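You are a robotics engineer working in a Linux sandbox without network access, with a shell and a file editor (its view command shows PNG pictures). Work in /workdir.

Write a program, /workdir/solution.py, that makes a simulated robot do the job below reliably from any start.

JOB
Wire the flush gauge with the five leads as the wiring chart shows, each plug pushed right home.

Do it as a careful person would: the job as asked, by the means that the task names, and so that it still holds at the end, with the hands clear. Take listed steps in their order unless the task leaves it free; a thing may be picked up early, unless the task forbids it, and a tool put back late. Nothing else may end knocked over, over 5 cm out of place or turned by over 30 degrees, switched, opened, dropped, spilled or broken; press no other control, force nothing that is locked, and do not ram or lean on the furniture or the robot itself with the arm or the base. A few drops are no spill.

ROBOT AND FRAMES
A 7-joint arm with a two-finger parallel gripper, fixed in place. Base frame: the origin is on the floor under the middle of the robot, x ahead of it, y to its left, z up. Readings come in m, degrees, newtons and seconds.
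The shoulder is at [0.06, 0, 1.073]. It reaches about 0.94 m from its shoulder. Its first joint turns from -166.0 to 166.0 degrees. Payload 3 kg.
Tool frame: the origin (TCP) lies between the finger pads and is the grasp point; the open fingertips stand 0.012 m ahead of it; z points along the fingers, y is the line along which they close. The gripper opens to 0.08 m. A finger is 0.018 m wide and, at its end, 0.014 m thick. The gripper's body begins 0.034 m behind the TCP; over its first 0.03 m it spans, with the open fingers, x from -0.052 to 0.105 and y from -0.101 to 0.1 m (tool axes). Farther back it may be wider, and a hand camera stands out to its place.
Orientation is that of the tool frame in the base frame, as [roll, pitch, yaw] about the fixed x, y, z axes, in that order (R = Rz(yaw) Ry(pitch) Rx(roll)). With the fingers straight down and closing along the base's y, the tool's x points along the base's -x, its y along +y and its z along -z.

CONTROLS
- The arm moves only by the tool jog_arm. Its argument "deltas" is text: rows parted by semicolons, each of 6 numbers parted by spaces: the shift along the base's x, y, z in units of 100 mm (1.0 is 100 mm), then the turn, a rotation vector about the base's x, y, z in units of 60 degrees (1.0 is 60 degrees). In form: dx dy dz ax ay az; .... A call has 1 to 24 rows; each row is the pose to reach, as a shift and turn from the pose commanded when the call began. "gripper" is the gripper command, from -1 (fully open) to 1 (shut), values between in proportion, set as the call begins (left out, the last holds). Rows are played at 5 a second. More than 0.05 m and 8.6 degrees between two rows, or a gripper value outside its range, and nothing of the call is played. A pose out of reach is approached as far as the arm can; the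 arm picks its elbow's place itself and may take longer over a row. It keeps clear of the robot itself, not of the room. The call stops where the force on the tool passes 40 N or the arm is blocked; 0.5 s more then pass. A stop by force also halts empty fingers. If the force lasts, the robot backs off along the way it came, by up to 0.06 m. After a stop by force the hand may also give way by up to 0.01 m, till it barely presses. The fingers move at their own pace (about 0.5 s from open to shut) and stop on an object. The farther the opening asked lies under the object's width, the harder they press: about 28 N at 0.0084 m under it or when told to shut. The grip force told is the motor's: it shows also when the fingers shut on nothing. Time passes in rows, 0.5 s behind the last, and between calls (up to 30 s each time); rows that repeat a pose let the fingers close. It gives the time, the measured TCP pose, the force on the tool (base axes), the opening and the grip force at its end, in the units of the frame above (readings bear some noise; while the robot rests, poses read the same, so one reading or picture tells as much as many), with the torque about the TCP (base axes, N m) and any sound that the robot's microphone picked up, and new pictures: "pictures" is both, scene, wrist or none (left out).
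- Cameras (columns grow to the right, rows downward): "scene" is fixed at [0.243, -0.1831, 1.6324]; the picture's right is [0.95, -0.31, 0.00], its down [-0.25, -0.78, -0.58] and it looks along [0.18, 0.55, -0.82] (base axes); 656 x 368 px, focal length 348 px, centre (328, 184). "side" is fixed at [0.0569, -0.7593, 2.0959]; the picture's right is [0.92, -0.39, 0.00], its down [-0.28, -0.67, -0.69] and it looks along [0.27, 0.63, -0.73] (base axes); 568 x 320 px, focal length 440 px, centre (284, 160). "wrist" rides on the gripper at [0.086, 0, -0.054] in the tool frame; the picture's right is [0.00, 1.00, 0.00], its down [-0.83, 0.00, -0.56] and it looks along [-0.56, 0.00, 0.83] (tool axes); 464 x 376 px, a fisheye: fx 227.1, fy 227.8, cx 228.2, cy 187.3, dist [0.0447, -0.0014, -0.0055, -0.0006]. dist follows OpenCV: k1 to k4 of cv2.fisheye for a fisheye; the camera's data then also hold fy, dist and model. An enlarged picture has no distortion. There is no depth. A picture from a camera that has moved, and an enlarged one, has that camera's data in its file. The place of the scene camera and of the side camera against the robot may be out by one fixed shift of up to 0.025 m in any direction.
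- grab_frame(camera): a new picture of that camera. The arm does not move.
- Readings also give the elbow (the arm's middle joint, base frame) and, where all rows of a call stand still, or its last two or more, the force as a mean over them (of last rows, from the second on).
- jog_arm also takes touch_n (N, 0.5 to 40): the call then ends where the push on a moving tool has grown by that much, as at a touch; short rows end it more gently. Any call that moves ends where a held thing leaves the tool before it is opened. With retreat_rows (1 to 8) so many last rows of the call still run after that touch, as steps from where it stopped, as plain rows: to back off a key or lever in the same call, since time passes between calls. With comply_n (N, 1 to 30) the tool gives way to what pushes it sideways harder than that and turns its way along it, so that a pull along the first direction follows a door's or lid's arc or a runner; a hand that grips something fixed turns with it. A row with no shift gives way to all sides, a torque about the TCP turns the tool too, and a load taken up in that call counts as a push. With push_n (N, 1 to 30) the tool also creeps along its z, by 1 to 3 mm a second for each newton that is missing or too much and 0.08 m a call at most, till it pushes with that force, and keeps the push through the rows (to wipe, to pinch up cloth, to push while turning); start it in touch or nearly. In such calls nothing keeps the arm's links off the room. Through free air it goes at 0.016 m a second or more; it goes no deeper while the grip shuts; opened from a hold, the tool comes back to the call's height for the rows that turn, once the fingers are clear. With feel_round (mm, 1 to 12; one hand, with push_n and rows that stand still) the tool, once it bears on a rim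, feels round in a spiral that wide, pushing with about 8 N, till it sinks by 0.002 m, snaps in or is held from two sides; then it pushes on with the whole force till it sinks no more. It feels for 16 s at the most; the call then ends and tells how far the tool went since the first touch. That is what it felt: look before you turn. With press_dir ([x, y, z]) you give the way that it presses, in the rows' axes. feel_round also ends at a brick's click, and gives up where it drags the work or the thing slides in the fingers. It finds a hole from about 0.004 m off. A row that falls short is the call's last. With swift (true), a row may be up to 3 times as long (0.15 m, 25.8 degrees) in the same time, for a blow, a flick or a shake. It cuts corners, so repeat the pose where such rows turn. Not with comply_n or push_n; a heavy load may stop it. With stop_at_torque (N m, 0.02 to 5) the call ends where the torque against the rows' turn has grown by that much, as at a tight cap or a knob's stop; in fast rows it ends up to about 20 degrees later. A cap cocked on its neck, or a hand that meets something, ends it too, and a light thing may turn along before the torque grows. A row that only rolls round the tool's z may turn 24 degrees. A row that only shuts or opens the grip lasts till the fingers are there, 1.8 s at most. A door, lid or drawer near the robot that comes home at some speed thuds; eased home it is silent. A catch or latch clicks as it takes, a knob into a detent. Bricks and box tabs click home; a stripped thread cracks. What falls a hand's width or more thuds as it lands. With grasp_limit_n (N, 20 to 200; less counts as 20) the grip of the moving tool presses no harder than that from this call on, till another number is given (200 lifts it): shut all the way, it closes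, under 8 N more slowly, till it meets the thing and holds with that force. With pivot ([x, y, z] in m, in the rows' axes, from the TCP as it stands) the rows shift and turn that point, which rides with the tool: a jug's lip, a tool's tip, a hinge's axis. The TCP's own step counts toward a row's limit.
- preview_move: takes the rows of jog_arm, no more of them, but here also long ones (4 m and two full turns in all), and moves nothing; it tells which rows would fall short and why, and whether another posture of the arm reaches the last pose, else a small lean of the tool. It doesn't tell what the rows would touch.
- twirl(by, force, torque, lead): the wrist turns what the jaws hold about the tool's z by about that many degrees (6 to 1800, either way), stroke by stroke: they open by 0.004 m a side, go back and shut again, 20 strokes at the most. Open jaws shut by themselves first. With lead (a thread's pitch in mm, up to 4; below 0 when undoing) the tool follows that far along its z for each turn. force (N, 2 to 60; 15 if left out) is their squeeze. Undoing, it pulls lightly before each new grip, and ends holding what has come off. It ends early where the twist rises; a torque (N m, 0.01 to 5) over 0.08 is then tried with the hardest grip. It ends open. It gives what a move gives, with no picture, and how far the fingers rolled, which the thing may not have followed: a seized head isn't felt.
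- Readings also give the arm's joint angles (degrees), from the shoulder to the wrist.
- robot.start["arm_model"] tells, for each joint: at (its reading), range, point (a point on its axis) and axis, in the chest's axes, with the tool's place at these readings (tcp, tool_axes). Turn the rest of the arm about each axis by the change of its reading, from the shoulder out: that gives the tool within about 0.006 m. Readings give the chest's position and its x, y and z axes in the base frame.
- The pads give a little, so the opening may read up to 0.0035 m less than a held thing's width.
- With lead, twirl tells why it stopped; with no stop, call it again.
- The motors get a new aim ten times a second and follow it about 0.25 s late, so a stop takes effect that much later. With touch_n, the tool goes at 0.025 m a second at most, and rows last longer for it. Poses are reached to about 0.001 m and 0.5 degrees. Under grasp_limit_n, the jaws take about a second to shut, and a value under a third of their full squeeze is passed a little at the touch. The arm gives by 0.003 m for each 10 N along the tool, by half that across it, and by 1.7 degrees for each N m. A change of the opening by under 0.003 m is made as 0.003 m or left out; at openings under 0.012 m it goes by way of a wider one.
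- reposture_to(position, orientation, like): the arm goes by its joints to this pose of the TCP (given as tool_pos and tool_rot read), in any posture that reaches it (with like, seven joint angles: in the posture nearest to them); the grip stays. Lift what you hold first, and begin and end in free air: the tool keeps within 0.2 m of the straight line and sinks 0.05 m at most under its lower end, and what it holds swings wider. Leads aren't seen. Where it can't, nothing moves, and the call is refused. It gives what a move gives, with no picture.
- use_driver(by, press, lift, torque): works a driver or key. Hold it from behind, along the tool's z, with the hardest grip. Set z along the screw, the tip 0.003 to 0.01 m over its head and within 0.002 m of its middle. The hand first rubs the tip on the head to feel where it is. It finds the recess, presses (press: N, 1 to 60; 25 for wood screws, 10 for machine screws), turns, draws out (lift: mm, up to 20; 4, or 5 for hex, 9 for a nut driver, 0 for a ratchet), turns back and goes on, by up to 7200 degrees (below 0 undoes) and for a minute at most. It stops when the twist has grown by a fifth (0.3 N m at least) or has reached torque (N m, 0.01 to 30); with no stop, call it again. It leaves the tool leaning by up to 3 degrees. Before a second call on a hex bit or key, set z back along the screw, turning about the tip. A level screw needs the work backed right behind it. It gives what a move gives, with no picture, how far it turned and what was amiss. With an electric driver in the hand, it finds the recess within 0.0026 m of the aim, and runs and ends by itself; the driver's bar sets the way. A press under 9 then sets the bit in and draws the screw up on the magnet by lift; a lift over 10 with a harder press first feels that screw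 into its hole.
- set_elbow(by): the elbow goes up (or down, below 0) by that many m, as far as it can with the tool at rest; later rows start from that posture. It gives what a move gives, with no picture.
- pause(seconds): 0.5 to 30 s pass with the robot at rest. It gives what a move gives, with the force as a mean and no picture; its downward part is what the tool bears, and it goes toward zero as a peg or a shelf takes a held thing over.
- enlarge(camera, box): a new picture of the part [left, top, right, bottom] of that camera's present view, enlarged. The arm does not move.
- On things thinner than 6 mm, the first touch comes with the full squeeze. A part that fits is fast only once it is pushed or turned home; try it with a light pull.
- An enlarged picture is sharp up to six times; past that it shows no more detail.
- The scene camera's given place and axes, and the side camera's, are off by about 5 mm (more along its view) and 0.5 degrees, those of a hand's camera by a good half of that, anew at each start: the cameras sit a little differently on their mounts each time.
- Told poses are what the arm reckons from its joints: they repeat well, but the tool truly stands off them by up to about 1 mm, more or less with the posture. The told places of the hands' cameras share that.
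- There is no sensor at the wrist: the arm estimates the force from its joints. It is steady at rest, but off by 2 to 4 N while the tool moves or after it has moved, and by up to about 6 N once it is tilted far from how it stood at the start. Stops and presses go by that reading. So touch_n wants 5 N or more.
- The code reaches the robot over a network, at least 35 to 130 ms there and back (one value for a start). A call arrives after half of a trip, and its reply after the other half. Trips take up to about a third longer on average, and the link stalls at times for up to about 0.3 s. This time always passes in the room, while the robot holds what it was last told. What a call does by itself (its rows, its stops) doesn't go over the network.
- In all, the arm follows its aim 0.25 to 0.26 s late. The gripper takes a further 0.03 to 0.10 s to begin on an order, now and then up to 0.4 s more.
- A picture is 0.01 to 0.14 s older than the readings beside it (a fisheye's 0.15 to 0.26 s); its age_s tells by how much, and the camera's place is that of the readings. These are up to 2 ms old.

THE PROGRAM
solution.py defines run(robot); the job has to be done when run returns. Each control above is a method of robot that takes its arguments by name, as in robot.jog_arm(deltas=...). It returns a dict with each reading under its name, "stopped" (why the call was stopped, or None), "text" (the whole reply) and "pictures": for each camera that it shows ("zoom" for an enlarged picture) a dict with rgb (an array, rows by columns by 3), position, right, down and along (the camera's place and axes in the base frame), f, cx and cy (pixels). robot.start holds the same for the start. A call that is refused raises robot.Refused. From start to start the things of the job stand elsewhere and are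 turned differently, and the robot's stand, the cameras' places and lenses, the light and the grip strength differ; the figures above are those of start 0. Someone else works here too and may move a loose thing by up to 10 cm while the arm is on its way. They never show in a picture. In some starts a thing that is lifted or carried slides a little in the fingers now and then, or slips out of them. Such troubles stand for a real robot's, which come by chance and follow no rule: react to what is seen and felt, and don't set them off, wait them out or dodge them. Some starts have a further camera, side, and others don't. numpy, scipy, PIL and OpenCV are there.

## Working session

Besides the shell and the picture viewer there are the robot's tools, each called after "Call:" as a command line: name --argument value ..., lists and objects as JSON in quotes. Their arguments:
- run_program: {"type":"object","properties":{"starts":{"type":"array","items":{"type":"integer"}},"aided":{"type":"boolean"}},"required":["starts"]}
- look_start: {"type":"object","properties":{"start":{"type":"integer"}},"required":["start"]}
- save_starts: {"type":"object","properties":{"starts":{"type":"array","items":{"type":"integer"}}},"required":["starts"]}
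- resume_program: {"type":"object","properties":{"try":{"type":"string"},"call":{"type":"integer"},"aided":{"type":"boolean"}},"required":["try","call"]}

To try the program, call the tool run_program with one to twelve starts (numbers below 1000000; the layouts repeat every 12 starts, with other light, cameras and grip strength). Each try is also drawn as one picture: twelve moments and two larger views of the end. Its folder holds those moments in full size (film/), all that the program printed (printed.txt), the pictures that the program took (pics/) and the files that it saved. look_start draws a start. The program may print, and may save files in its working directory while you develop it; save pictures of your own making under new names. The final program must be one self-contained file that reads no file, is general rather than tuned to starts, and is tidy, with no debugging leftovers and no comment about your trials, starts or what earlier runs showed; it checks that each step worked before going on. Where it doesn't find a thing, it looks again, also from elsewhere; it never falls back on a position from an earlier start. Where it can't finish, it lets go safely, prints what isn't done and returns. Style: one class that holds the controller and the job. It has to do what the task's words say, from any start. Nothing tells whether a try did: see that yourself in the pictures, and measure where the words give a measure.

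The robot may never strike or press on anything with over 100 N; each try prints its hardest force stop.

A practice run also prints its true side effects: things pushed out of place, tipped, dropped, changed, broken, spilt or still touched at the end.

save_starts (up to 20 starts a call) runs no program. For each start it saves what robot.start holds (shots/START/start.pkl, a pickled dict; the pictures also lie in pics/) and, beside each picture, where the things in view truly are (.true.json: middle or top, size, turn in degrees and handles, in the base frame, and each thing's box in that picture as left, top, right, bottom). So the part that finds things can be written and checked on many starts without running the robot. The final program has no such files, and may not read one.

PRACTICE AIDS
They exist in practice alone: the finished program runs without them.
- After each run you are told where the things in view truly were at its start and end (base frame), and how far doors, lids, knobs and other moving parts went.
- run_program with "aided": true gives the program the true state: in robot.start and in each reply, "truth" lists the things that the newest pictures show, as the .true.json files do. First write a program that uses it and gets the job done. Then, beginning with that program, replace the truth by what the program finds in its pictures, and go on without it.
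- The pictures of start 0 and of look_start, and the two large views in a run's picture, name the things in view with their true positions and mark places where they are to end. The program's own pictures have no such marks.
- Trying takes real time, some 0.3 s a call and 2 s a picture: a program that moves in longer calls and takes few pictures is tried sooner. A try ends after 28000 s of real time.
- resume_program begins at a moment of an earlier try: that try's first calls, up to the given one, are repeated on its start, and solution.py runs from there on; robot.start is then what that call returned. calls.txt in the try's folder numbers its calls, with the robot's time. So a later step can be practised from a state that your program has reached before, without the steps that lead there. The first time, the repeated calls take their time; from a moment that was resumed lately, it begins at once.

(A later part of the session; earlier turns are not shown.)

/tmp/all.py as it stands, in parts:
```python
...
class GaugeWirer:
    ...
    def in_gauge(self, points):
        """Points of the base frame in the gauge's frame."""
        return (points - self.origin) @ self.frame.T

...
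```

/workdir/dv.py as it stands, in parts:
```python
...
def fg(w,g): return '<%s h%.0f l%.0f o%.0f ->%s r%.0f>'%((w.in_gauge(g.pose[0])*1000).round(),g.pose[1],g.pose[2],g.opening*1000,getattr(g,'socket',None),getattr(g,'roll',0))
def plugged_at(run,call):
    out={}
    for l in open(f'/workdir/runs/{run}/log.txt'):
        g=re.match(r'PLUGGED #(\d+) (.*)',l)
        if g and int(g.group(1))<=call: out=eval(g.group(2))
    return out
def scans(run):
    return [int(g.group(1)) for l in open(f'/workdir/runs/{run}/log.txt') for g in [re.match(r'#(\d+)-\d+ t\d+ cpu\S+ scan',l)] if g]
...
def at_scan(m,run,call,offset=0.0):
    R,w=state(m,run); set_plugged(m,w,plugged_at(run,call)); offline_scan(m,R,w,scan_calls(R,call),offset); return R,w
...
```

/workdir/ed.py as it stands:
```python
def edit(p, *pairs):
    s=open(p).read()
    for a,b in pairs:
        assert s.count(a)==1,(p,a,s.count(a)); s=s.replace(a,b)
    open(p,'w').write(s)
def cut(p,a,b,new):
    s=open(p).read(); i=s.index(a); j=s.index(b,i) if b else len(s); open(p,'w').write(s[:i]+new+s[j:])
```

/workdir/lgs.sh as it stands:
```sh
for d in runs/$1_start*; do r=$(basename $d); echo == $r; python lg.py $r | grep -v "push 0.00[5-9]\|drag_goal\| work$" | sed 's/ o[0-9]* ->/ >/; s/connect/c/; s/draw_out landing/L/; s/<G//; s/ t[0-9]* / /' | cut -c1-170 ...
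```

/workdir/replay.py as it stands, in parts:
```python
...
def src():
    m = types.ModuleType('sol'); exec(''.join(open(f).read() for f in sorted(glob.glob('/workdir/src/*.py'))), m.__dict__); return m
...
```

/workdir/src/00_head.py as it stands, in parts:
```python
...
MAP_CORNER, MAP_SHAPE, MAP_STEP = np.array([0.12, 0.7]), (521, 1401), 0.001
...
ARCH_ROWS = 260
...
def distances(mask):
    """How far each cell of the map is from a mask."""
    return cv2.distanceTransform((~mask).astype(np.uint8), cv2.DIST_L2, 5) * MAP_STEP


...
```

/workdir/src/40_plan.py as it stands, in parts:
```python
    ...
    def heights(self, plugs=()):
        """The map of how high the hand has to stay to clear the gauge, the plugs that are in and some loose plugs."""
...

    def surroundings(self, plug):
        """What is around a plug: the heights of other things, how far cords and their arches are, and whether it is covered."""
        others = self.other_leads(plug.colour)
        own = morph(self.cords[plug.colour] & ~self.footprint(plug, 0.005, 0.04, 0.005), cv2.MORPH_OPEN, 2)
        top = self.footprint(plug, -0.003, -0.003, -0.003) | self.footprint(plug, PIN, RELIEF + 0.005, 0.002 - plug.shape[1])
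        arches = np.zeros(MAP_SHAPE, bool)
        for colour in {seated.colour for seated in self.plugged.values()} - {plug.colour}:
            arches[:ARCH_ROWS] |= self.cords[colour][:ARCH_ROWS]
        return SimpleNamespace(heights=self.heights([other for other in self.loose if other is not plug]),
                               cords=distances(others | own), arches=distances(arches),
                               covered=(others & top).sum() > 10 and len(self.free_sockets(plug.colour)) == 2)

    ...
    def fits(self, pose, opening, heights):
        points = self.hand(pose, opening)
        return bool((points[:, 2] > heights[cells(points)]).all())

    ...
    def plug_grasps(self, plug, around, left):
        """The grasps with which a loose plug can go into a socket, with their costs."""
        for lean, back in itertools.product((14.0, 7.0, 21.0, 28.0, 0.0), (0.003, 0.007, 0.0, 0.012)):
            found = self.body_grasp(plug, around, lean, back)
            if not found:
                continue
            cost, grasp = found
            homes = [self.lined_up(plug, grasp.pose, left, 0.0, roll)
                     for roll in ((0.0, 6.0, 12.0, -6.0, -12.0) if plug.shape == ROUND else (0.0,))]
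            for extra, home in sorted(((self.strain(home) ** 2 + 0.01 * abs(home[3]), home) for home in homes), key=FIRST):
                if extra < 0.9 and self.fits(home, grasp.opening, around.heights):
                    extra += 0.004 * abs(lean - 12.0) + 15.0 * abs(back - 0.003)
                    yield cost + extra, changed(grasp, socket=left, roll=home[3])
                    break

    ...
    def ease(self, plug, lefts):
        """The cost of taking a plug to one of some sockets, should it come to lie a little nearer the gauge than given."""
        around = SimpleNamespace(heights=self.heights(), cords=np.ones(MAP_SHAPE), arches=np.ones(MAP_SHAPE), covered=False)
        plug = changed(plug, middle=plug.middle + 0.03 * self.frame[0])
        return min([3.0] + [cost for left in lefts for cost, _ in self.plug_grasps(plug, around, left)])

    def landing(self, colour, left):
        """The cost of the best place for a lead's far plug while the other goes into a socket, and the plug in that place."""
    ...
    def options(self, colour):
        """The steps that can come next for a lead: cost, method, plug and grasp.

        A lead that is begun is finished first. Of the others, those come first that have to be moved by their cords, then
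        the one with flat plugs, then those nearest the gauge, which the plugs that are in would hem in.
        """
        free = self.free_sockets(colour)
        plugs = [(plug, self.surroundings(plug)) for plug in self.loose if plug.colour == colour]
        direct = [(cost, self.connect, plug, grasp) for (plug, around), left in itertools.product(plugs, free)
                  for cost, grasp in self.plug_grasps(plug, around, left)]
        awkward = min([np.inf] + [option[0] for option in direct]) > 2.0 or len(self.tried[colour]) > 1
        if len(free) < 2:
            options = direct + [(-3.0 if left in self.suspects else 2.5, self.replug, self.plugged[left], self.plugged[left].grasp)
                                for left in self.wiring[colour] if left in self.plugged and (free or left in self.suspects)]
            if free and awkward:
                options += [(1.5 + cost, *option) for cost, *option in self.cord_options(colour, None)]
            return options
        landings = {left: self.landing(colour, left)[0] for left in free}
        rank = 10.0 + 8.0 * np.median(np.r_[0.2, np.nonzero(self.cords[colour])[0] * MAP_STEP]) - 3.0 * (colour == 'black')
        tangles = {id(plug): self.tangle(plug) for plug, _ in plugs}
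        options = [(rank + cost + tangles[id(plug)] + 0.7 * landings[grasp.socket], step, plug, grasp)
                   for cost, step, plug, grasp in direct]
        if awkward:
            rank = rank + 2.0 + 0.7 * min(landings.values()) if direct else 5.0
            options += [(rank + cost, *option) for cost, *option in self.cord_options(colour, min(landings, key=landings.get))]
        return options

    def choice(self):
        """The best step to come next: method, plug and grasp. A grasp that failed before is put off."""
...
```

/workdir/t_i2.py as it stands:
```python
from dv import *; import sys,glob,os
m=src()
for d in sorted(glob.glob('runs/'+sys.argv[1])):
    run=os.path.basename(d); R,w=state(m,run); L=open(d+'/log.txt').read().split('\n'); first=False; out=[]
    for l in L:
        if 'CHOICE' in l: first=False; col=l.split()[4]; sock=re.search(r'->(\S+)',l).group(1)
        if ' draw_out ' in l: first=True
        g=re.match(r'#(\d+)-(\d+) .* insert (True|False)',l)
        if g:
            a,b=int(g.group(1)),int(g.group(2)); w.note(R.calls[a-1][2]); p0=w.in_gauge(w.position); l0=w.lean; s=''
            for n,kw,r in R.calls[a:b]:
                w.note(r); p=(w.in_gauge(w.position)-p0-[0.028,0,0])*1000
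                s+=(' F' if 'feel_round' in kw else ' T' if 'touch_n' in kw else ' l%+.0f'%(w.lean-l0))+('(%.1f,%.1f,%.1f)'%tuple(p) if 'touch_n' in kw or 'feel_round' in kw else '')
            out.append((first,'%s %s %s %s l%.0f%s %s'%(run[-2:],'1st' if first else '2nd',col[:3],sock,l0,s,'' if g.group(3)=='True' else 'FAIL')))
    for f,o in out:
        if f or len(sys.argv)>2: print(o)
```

```bash
cd /workdir; python - <<'E'
from ed import *
edit('src/40_plan.py',('''        arches = np.zeros(MAP_SHAPE, bool)
        for colour in {seated.colour for seated in self.plugged.values()} - {plug.colour}:
            arches[:ARCH_ROWS] |= self.cords[colour][:ARCH_ROWS]
        return SimpleNamespace(heights=self.heights([other for other in self.loose if other is not plug]),
                               cords=distances(others | own), arches=distances(arches),
''','''        return SimpleNamespace(heights=self.heights([other for other in self.loose if other is not plug]),
                               cords=distances(others | own), arches=self.arches(plug.colour),
'''),('''    def surroundings(self, plug):''','''    def arches(self, colour):
        """The map of how far the cords are that arch over the bench from the other leads' sockets."""
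        arches = np.zeros(MAP_SHAPE, bool)
        for other in {plug.colour for plug in self.plugged.values()} - {colour}:
            arches[:ARCH_ROWS] |= self.cords[other][:ARCH_ROWS]
        return distances(arches)

    def surroundings(self, plug):'''),
("around = SimpleNamespace(heights=self.heights(), cords=np.ones(MAP_SHAPE), arches=np.ones(MAP_SHAPE), covered=False)","around = SimpleNamespace(heights=self.heights(), cords=np.ones(MAP_SHAPE), arches=self.arches(plug.colour), covered=False)"),
("0.7 * landings[grasp.socket]","landings[grasp.socket]"),("0.7 * min(landings.values())","min(landings.values())"))
E
cat > t_cmp.py <<'E'
from dv import *; import sys,glob,re,time
m=src()
for d in sorted(glob.glob('runs/'+sys.argv[1])):
    r=d[5:]; log=open(d+'/log.txt').read().split('\n')
    ch=[l for l in log if 'CHOICE' in l]; sc=scans(r); land=[(int(l[1:].split('-')[0]),l.split()[-1]) for l in log if 'draw_out landing' in l]
    for s,l in zip(sc,ch):
        if not any(0<c-int(l[1:].split()[0])<22 for c,_ in land) or 'connect' not in l: continue
        R,w=at_scan(m,r,s)
        t=time.process_time(); c=w.choice(); t=time.process_time()-t
        old=l.split('CHOICE ')[1]; oldl=[x for cc,x in land if 0<cc-int(l[1:].split()[0])<22][0]
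        nl=(w.in_gauge(w.landing(c[1].colour,c[2].socket)[1].middle)*1000).round() if c[0].__name__=='connect' else None
        same=c[0].__name__=='connect' and c[1].colour in old and ('->%s '%c[2].socket in old or c[2].socket==0 and '->0 ' in old) and np.abs(nl[:2]-eval(oldl)[:2]).max()<25
        if not same: print(r[9:],s,re.sub(r' o\d+','',old),oldl,'=>',c[0].__name__,c[1].colour,fg(w,c[2]),nl,'%.0fs'%t,flush=True)
E
(python t_cmp.py '039_start20[0-4]' > v/c1.txt &  python t_cmp.py '039_start20[5-9]' > v/c2.txt; wait); cat v/c1.txt v/c2.txt | cut -c1-200
```

```text
202 140 connect green <G(-116,-437,16) h-95 l14 ->-0.05 r0> (-130,-500,7) => connect blue <[-126. -290.   16.] h-90 l14 o23 ->-0.3 r0> [-210.   90.    7.] 3s
203 368 connect red <G(-187,377,16) h80 l14 ->0.05 r0> (-220,-390,7) => connect red <[-187.  377.   16.] h80 l21 o23 ->0.32 r12> [-220.  -10.    7.] 1s
204 232 connect black <G(-124,-509,17) h-105 l0 ->-0.1 r0> (-140,-400,7) => connect black <[-124. -509.   17.] h-105 l0 o28 ->-0.1 r0> [-140. -430.    7.] 5s
204 351 connect yellow <G(-230,331,16) h90 l14 ->0.21 r0> (-140,-190,7) => connect green <[-126. -579.   16.] h-70 l14 o23 ->-0.05 r0> [-140. -490.    7.] 3s
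204 542 connect red <G(-287,251,16) h85 l14 ->0.05 r0> (-150,-400,7) => connect red <[-288.  242.   16.] h85 l21 o23 ->0.32 r12> [-220.   10.    7.] 2s
205 277 connect red <G(-250,295,16) h85 l14 ->0.05 r0> (-190,-390,7) => connect red <[-251.  291.   16.] h85 l21 o23 ->0.32 r12> [-200.   40.    7.] 2s
208 113 connect yellow <G(-156,427,16) h100 l14 ->0.21 r0> (-130,-180,7) => connect blue <[-151.  292.   16.] h90 l14 o23 ->-0.3 r0> [-140.   80.    7.] 3s
208 295 connect green <G(-139,176,16) h65 l14 ->-0.05 r0> (-130,-500,7) => connect green <[-139.  176.   16.] h65 l14 o23 ->-0.05 r0> [-190. -490.    7.] 2s
209 280 connect red <G(-266,233,16) h90 l14 ->0.05 r0> (-140,-200,7) => drag green <[-121.   20.   12.] h45 l0 o19 ->None r0> None 6s
```

```bash
cd /workdir; for s in 200 201 202 203 205 206 207 210 211; do echo "== $s drags $(grep -c 'CHOICE drag' runs/039_start$s/log.txt)"; python lg.py 039_start$s | grep -v "push 0.00[4-9]\|drag\| work$\|connect\|draw_out landing" | cut -c1-150; done; python t_i2.py '039*' | tail -5 | cut -c1-200
```

```text
== 200 drags 1
#434 t1007 push 0.0014
#436 t1011 push 0.0001
#438 t1016 push 0.0039
== 201 drags 2
! REFUSED reposture_to it found no way there; nothing moved
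#518 t1122 gap -0 1.6
== 202 drags 1
#429 t1051 push 0.0035
#492 t1156 gap -0.21 -1.1
== 203 drags 0
! #68 (-26,-100,51) h1 l14 F[-1, 1, 1.0] w0.0182 stopped in row 5: it sank and bears again, or is held from two sides
#70 t170 push 0.0025
#195 t438 push 0.0018
#243 t569 push 0.002
#457 t1024 gap 0.32 -1.1
== 205 drags 0
#446 t1030 gap 0.32 -1.0
#451 t1034 gap 0.21 -1.3
== 206 drags 2
== 207 drags 1
#484 t1065 gap -0 -1.1
== 210 drags 1
== 211 drags 0
#451 t1019 gap 0.21 -1.0
11 1st bla -0.1 l15 T(-7.7,0.0,-1.1) T(0.1,-0.6,-0.8) l-0 
11 1st blu 0.0 l14 T(-6.8,-1.3,-0.4) T(1.0,-1.2,-0.1) l+0 
11 1st yel 0.21 l14 T(-9.8,-0.2,0.2) F(-0.2,-0.7,0.8) 
11 1st gre -0.05 l14 T(-6.6,-1.2,-1.5) T(0.8,-1.1,-1.3) l-0 
11 1st red 0.32 l14 T(-7.4,0.4,-0.1) T(-0.2,0.5,0.0) l-0 
```

```bash
cd /workdir; python - <<'E'
from ed import *
edit('src/40_plan.py',('''                if extra < 0.9 and self.fits(home, grasp.opening, around.heights):
                    extra += 0.004 * abs(lean - 12.0) + 15.0 * abs(back - 0.003)
''','''                if extra < 1.2 and self.fits(home, grasp.opening, around.heights):
                    extra += 10.0 * max(extra - 0.9, 0.0) + 0.004 * abs(lean - 12.0) + 15.0 * abs(back - 0.003)
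'''))
E
cat src/*.py > v/final.py; python - <<'E'
import ast,re,collections
s=open('/workdir/v/final.py').read(); t=ast.parse(s)
words=collections.Counter(re.findall(r'[A-Za-z_]\w*',s))
defs=set()
for n in ast.walk(t):
    if isinstance(n,(ast.FunctionDef,ast.ClassDef)): defs.add(n.name)
    if isinstance(n,ast.Name) and isinstance(n.ctx,ast.Store): defs.add(n.id)
    if isinstance(n,ast.Attribute) and isinstance(n.ctx,ast.Store): defs.add(n.attr)
    if isinstance(n,ast.alias): defs.add(n.asname or n.name)
print('once:',[d for d in defs if words[d]<2])
for f in ast.walk(t):
    if isinstance(f,ast.FunctionDef):
        st={n.id for n in ast.walk(f) if isinstance(n,ast.Name) and isinstance(n.ctx,ast.Store)}|{a.arg for a in f.args.args}
        ld={n.id for n in ast.walk(f) if isinstance(n,ast.Name) and isinstance(n.ctx,ast.Load)}
        u=st-ld-{'_'}
        if u: print(f.name,u)
L=s.split('\n'); print(len(L),[(k,sum(len(l)>k for l in L)) for k in (100,110,120,125,130,135)])
print([f.name for f in ast.walk(t) if isinstance(f,ast.FunctionDef) and not ast.get_docstring(f)])
E
grep -n "^    # ---" -B2 v/final.py | head -40; awk 'length>120 {print FILENAME":"FNR": "$0}' src/*.py | wc
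```

```text
once: ['__init__']
1348 [(100, 212), (110, 125), (120, 43), (125, 15), (130, 5), (135, 1)]
['changed', 'unit', 'wrap', 'raised', 'rectify', 'morph', 'new_plug', 'run', '__init__', 'pose', 'move_by', 'settle', 'as_view', 'set_frame', 'face_grid', 'free_sockets', 'other_leads', 'fits', 'keep_hold', 'take_cord', 'work', 'run', 'misfit']
344-        self.lens = self.look()
345-
346:    # ------------------------------------------------------------------ moving
--
456-        return moved
457-
458:    # ------------------------------------------------------------------ looking
--
489-        return self.as_view(self.robot.enlarge(camera='wrist', box=box)['pictures']['zoom'])
490-
491:    # ------------------------------------------------------------------ the gauge
--
583-        return [self.mounted(view, self.camera_error) for view in views]
584-
585:    # ------------------------------------------------------------------ the chart
--
655-        raise RuntimeError('the chart could not be read')
656-
657:    # ------------------------------------------------------------------ the leads
--
775-            both.append(changed(again, middle=middle, score=min(again.score, seen.score)))
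776-        return max([seen for seen in both if seen.score > 0.5] or level, key=lambda seen: seen.score)
777:    # ------------------------------------------------------------------ planning
--
1044-        raise RuntimeError('there is no place for the %s lead' % colour)
1045-
1046:    # ------------------------------------------------------------------ handling
--
1260-        return self.let_go(0.02)
1261-
1262:    # ------------------------------------------------------------------ the steps
--
1304-        self.plug_in(changed(plug, middle=plug.middle + shift), grasp, taken)
1305-
1306:    # ------------------------------------------------------------------ the job
     43     764    6292
```

```bash
cd /workdir; awk 'length>120 {print substr(FILENAME,5,2)":"FNR": "$0}' src/*.py
```

```text
00:5: other. Each plug is pushed home until it snaps. A lead whose plugs cannot be taken as they lie is first moved by its cord.
00:61: # A lead held by a plug: how far the other plug's tip hangs below the fingers and behind them, and how high it is lifted.
00:109:     return [(start[0] + (end[0] - start[0]) * share, *(start[1:] + np.subtract(end[1:], start[1:]) * share)) for share in shares]
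00:180:     return cv2.morphologyEx(mask.astype(np.uint8), operation, cv2.getStructuringElement(cv2.MORPH_ELLIPSE, (size, size))) > 0
00:248:     mass, down, right, *squares = (cv2.sepFilter2D(mask.astype(np.float32), -1, bell * offsets ** j, bell * offsets ** i)[mask]
00:289:     pixels = [project(view, plug.middle + part @ plug_axes(plug.heading, plug.pitch).T).astype(np.float32) for part in parts]
00:324:         plug = changed(plug, middle=middles[best], heading=plug.heading + steps[best, 3], pitch=plug.pitch + steps[best, 4],
10:81:             reply = self.robot.reposture_to(position=pose[0].tolist(), orientation=orientation.tolist(), like=like.tolist())
10:89:         """Takes the hand to a pose high over the bench, if need be by way of an easy one; tells whether it got there."""
10:113:         slope = np.arcsin(wrist[2] / reach) - np.arccos(min((FOREARM ** 2 + reach ** 2 - UPPER_ARM ** 2) / (2.0 * FOREARM * reach), 1.0))
10:158:         half = np.clip(view.focal[0] * np.arctan2(radius, np.linalg.norm(point - view.origin)), 38.0, size.min() / 2 - 1.0)
20:29:             labels = [grid[blob].mean(0) for blob in blobs(morph(morph(yellow, cv2.MORPH_CLOSE, 7), cv2.MORPH_OPEN, 9), 60)
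20:82:             errors = [project(self.mounted(view, values[4:]), values[:3] + offset * left) - pixel for view, offset, pixel in sights]
25:70:                 return {**dict(zip(bars, zip(*sides))), 'black': tuple(left for left, kind in SOCKETS.items() if kind not in LABELS)}
30:6:         return plane_grid(self.place(*(MAP_CORNER - half), ROUND[2]), -self.frame[1], -self.frame[0], *half[::-1], MAP_STEP)
30:67:                 gaps |= {left: self.gap(left) for left in self.plugged if stations[abs(stations - left).argmin()] == station}
30:105:         """A plug as it lies now, from a view from behind it and one from its side. Cords may lift either of its ends."""
40:35:         """A cost for lifting a plug's lead from under loose leads: the more, the nearer to the edge their ends would swing."""
40:38:             if other.colour != plug.colour and len(self.free_sockets(other.colour)) == 2 and self.lies_on(other.colour, plug.colour):
40:51:         """What is around a plug: the heights of other things, how far cords and their arches are, and whether it is covered."""
40:54:         top = self.footprint(plug, -0.003, -0.003, -0.003) | self.footprint(plug, PIN, RELIEF + 0.005, 0.002 - plug.shape[1])
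40:77:         return SimpleNamespace(pose=(position, self.unwound(position, heading)[0], lean, 0.0), width=width, opening=opening)
40:80:         """The cost of a grasp on a plug's body, some way back from its middle, and that grasp; None if it cannot be made."""
40:109:             for extra, home in sorted(((self.strain(home) ** 2 + 0.01 * abs(home[3]), home) for home in homes), key=FIRST):
40:124:                 grasp = self.grasp_at(point - aside * self.frame[0], heading, lean, CORD_WIDTH, askew(heading, course), 0.0)
40:133:         clear = np.min([others[cells(self.in_gauge(middles + along * ahead(headings)))] for along in (-0.03, 0.0, 0.03)], 0)
40:142:         The hand lets the tip down and goes round it on an arc, which keeps the cord just taut. It heads along the line as
40:147:         arc = [(HANG * np.sin(angle) - HANG_BACK, HANG * np.cos(angle)) for angle in np.radians(np.arange(12.0, 60.0, 6.0))]
40:152:         """The cost of taking a plug to one of some sockets, should it come to lie a little nearer the gauge than given."""
40:153:         around = SimpleNamespace(heights=self.heights(), cords=np.ones(MAP_SHAPE), arches=self.arches(plug.colour), covered=False)
40:158:         """The cost of the best place for a lead's far plug while the other goes into a socket, and the plug in that place."""
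40:214:                 hemmed = min(self.strain((self.place(-0.25, *self.in_gauge(grasp.pose[0])[1:]), grasp.pose[1], 0.0, 0.0)), 1.0)
40:222:         A lead that is begun is finished first. Of the others, those come first that have to be moved by their cords, then
40:231:             options = direct + [(-3.0 if left in self.suspects else 2.5, self.replug, self.plugged[left], self.plugged[left].grasp)
40:232:                                 for left in self.wiring[colour] if left in self.plugged and (free or left in self.suspects)]
40:237:         rank = 10.0 + 8.0 * np.median(np.r_[0.2, np.nonzero(self.cords[colour])[0] * MAP_STEP]) - 3.0 * (colour == 'black')
40:243:             options += [(rank + cost, *option) for cost, *option in self.cord_options(colour, min(landings, key=landings.get))]
50:20:         """Lifts a lead slowly until it hangs free over the middle of the bench, where nothing that it brings along can fall off.
50:111:         return seen, changed(best, pose=(best.pose[0], self.heading + wrap(best.pose[1] - self.heading), *best.pose[2:]))
50:138:         """Rolls a flat plug that is held on its edge past its balance and lets it down on its face, to each side in turn."""
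50:213:                     self.fly((self.place(-0.16, 0.8 * self.in_gauge(self.position)[1], CLEAR_HEIGHT), self.facing, 0.0, 0.0))
50:234:         """Takes a cord behind its plug and draws it low over the bench, so that the plug slides to where it can be taken."""
50:249:         """Feels for a plug in its socket, draws it out and plugs it in anew: to lay its lead out again, or to get it home."""
```

```bash
cd /workdir; ls; wc -l src/*.py; awk 'length>120 {print FILENAME":"FNR": "$0}' src/*.py
```

```text
ba.pkl
ba.py
base.py
cam.py
coarse.py
data.py
dev_rec.py
dv.py
ed.py
exp.py
exp2.py
grid.py
lg.py
lgs.sh
mk.sh
mk_s2.py
mk_sights.py
mkres.py
mkset.py
mont.py
old
pics
replay.py
runs
s2.pkl
set16.pkl
shots
showtruth.py
sights.pkl
sock.py
solution.py
src
start0
t_b.py
t_blk.py
t_c20.py
t_chart.py
t_chart0.py
t_cmp.py
t_dim.py
t_edge.py
t_edge2.py
t_edge3.py
t_edge4.py
t_fk.py
t_fl.py
t_gl.py
t_i2.py
t_ins.py
t_lay.py
t_m.py
t_ov.py
t_ov2.py
t_over.py
t_plan.py
t_prof.py
t_q.py
t_rf.py
t_ro.py
t_s.py
t_s2.py
t_scan.py
t_slide.py
t_v.py
t_x.py
v
x_edge.py
x_hoist.py
x_ins.py
x_lay.py
x_ro.py
  328 src/00_head.py
  162 src/10_motion.py
   94 src/20_gauge.py
   72 src/25_chart.py
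  120 src/30_bench.py
  269 src/40_plan.py
  288 src/50_job.py
   14 src/60_run.py
 1347 total
src/00_head.py:5: other. Each plug is pushed home until it snaps. A lead whose plugs cannot be taken as they lie is first moved by its cord.
src/00_head.py:61: # A lead held by a plug: how far the other plug's tip hangs below the fingers and behind them, and how high it is lifted.
src/00_head.py:109:     return [(start[0] + (end[0] - start[0]) * share, *(start[1:] + np.subtract(end[1:], start[1:]) * share)) for share in shares]
src/00_head.py:180:     return cv2.morphologyEx(mask.astype(np.uint8), operation, cv2.getStructuringElement(cv2.MORPH_ELLIPSE, (size, size))) > 0
src/00_head.py:248:     mass, down, right, *squares = (cv2.sepFilter2D(mask.astype(np.float32), -1, bell * offsets ** j, bell * offsets ** i)[mask]
src/00_head.py:289:     pixels = [project(view, plug.middle + part @ plug_axes(plug.heading, plug.pitch).T).astype(np.float32) for part in parts]
src/00_head.py:324:         plug = changed(plug, middle=middles[best], heading=plug.heading + steps[best, 3], pitch=plug.pitch + steps[best, 4],
src/10_motion.py:81:             reply = self.robot.reposture_to(position=pose[0].tolist(), orientation=orientation.tolist(), like=like.tolist())
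src/10_motion.py:89:         """Takes the hand to a pose high over the bench, if need be by way of an easy one; tells whether it got there."""
src/10_motion.py:113:         slope = np.arcsin(wrist[2] / reach) - np.arccos(min((FOREARM ** 2 + reach ** 2 - UPPER_ARM ** 2) / (2.0 * FOREARM * reach), 1.0))
src/10_motion.py:158:         half = np.clip(view.focal[0] * np.arctan2(radius, np.linalg.norm(point - view.origin)), 38.0, size.min() / 2 - 1.0)
src/20_gauge.py:29:             labels = [grid[blob].mean(0) for blob in blobs(morph(morph(yellow, cv2.MORPH_CLOSE, 7), cv2.MORPH_OPEN, 9), 60)
src/20_gauge.py:82:             errors = [project(self.mounted(view, values[4:]), values[:3] + offset * left) - pixel for view, offset, pixel in sights]
src/25_chart.py:70:                 return {**dict(zip(bars, zip(*sides))), 'black': tuple(left for left, kind in SOCKETS.items() if kind not in LABELS)}
src/30_bench.py:6:         return plane_grid(self.place(*(MAP_CORNER - half), ROUND[2]), -self.frame[1], -self.frame[0], *half[::-1], MAP_STEP)
src/30_bench.py:67:                 gaps |= {left: self.gap(left) for left in self.plugged if stations[abs(stations - left).argmin()] == station}
src/30_bench.py:105:         """A plug as it lies now, from a view from behind it and one from its side. Cords may lift either of its ends."""
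src/40_plan.py:35:         """A cost for lifting a plug's lead from under loose leads: the more, the nearer to the edge their ends would swing."""
src/40_plan.py:38:             if other.colour != plug.colour and len(self.free_sockets(other.colour)) == 2 and self.lies_on(other.colour, plug.colour):
src/40_plan.py:51:         """What is around a plug: the heights of other things, how far cords and their arches are, and whether it is covered."""
src/40_plan.py:54:         top = self.footprint(plug, -0.003, -0.003, -0.003) | self.footprint(plug, PIN, RELIEF + 0.005, 0.002 - plug.shape[1])
src/40_plan.py:77:         return SimpleNamespace(pose=(position, self.unwound(position, heading)[0], lean, 0.0), width=width, opening=opening)
src/40_plan.py:80:         """The cost of a grasp on a plug's body, some way back from its middle, and that grasp; None if it cannot be made."""
src/40_plan.py:109:             for extra, home in sorted(((self.strain(home) ** 2 + 0.01 * abs(home[3]), home) for home in homes), key=FIRST):
src/40_plan.py:124:                 grasp = self.grasp_at(point - aside * self.frame[0], heading, lean, CORD_WIDTH, askew(heading, course), 0.0)
src/40_plan.py:133:         clear = np.min([others[cells(self.in_gauge(middles + along * ahead(headings)))] for along in (-0.03, 0.0, 0.03)], 0)
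src/40_plan.py:142:         The hand lets the tip down and goes round it on an arc, which keeps the cord just taut. It heads along the line as
src/40_plan.py:147:         arc = [(HANG * np.sin(angle) - HANG_BACK, HANG * np.cos(angle)) for angle in np.radians(np.arange(12.0, 60.0, 6.0))]
src/40_plan.py:152:         """The cost of taking a plug to one of some sockets, should it come to lie a little nearer the gauge than given."""
src/40_plan.py:153:         around = SimpleNamespace(heights=self.heights(), cords=np.ones(MAP_SHAPE), arches=self.arches(plug.colour), covered=False)
src/40_plan.py:158:         """The cost of the best place for a lead's far plug while the other goes into a socket, and the plug in that place."""
src/40_plan.py:214:                 hemmed = min(self.strain((self.place(-0.25, *self.in_gauge(grasp.pose[0])[1:]), grasp.pose[1], 0.0, 0.0)), 1.0)
src/40_plan.py:222:         A lead that is begun is finished first. Of the others, those come first that have to be moved by their cords, then
src/40_plan.py:231:             options = direct + [(-3.0 if left in self.suspects else 2.5, self.replug, self.plugged[left], self.plugged[left].grasp)
src/40_plan.py:232:                                 for left in self.wiring[colour] if left in self.plugged and (free or left in self.suspects)]
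src/40_plan.py:237:         rank = 10.0 + 8.0 * np.median(np.r_[0.2, np.nonzero(self.cords[colour])[0] * MAP_STEP]) - 3.0 * (colour == 'black')
src/40_plan.py:243:             options += [(rank + cost, *option) for cost, *option in self.cord_options(colour, min(landings, key=landings.get))]
src/50_job.py:20:         """Lifts a lead slowly until it hangs free over the middle of the bench, where nothing that it brings along can fall off.
src/50_job.py:111:         return seen, changed(best, pose=(best.pose[0], self.heading + wrap(best.pose[1] - self.heading), *best.pose[2:]))
src/50_job.py:138:         """Rolls a flat plug that is held on its edge past its balance and lets it down on its face, to each side in turn."""
src/50_job.py:213:                     self.fly((self.place(-0.16, 0.8 * self.in_gauge(self.position)[1], CLEAR_HEIGHT), self.facing, 0.0, 0.0))
src/50_job.py:234:         """Takes a cord behind its plug and draws it low over the bench, so that the plug slides to where it can be taken."""
src/50_job.py:249:         """Feels for a plug in its socket, draws it out and plugs it in anew: to lay its lead out again, or to get it home."""
```

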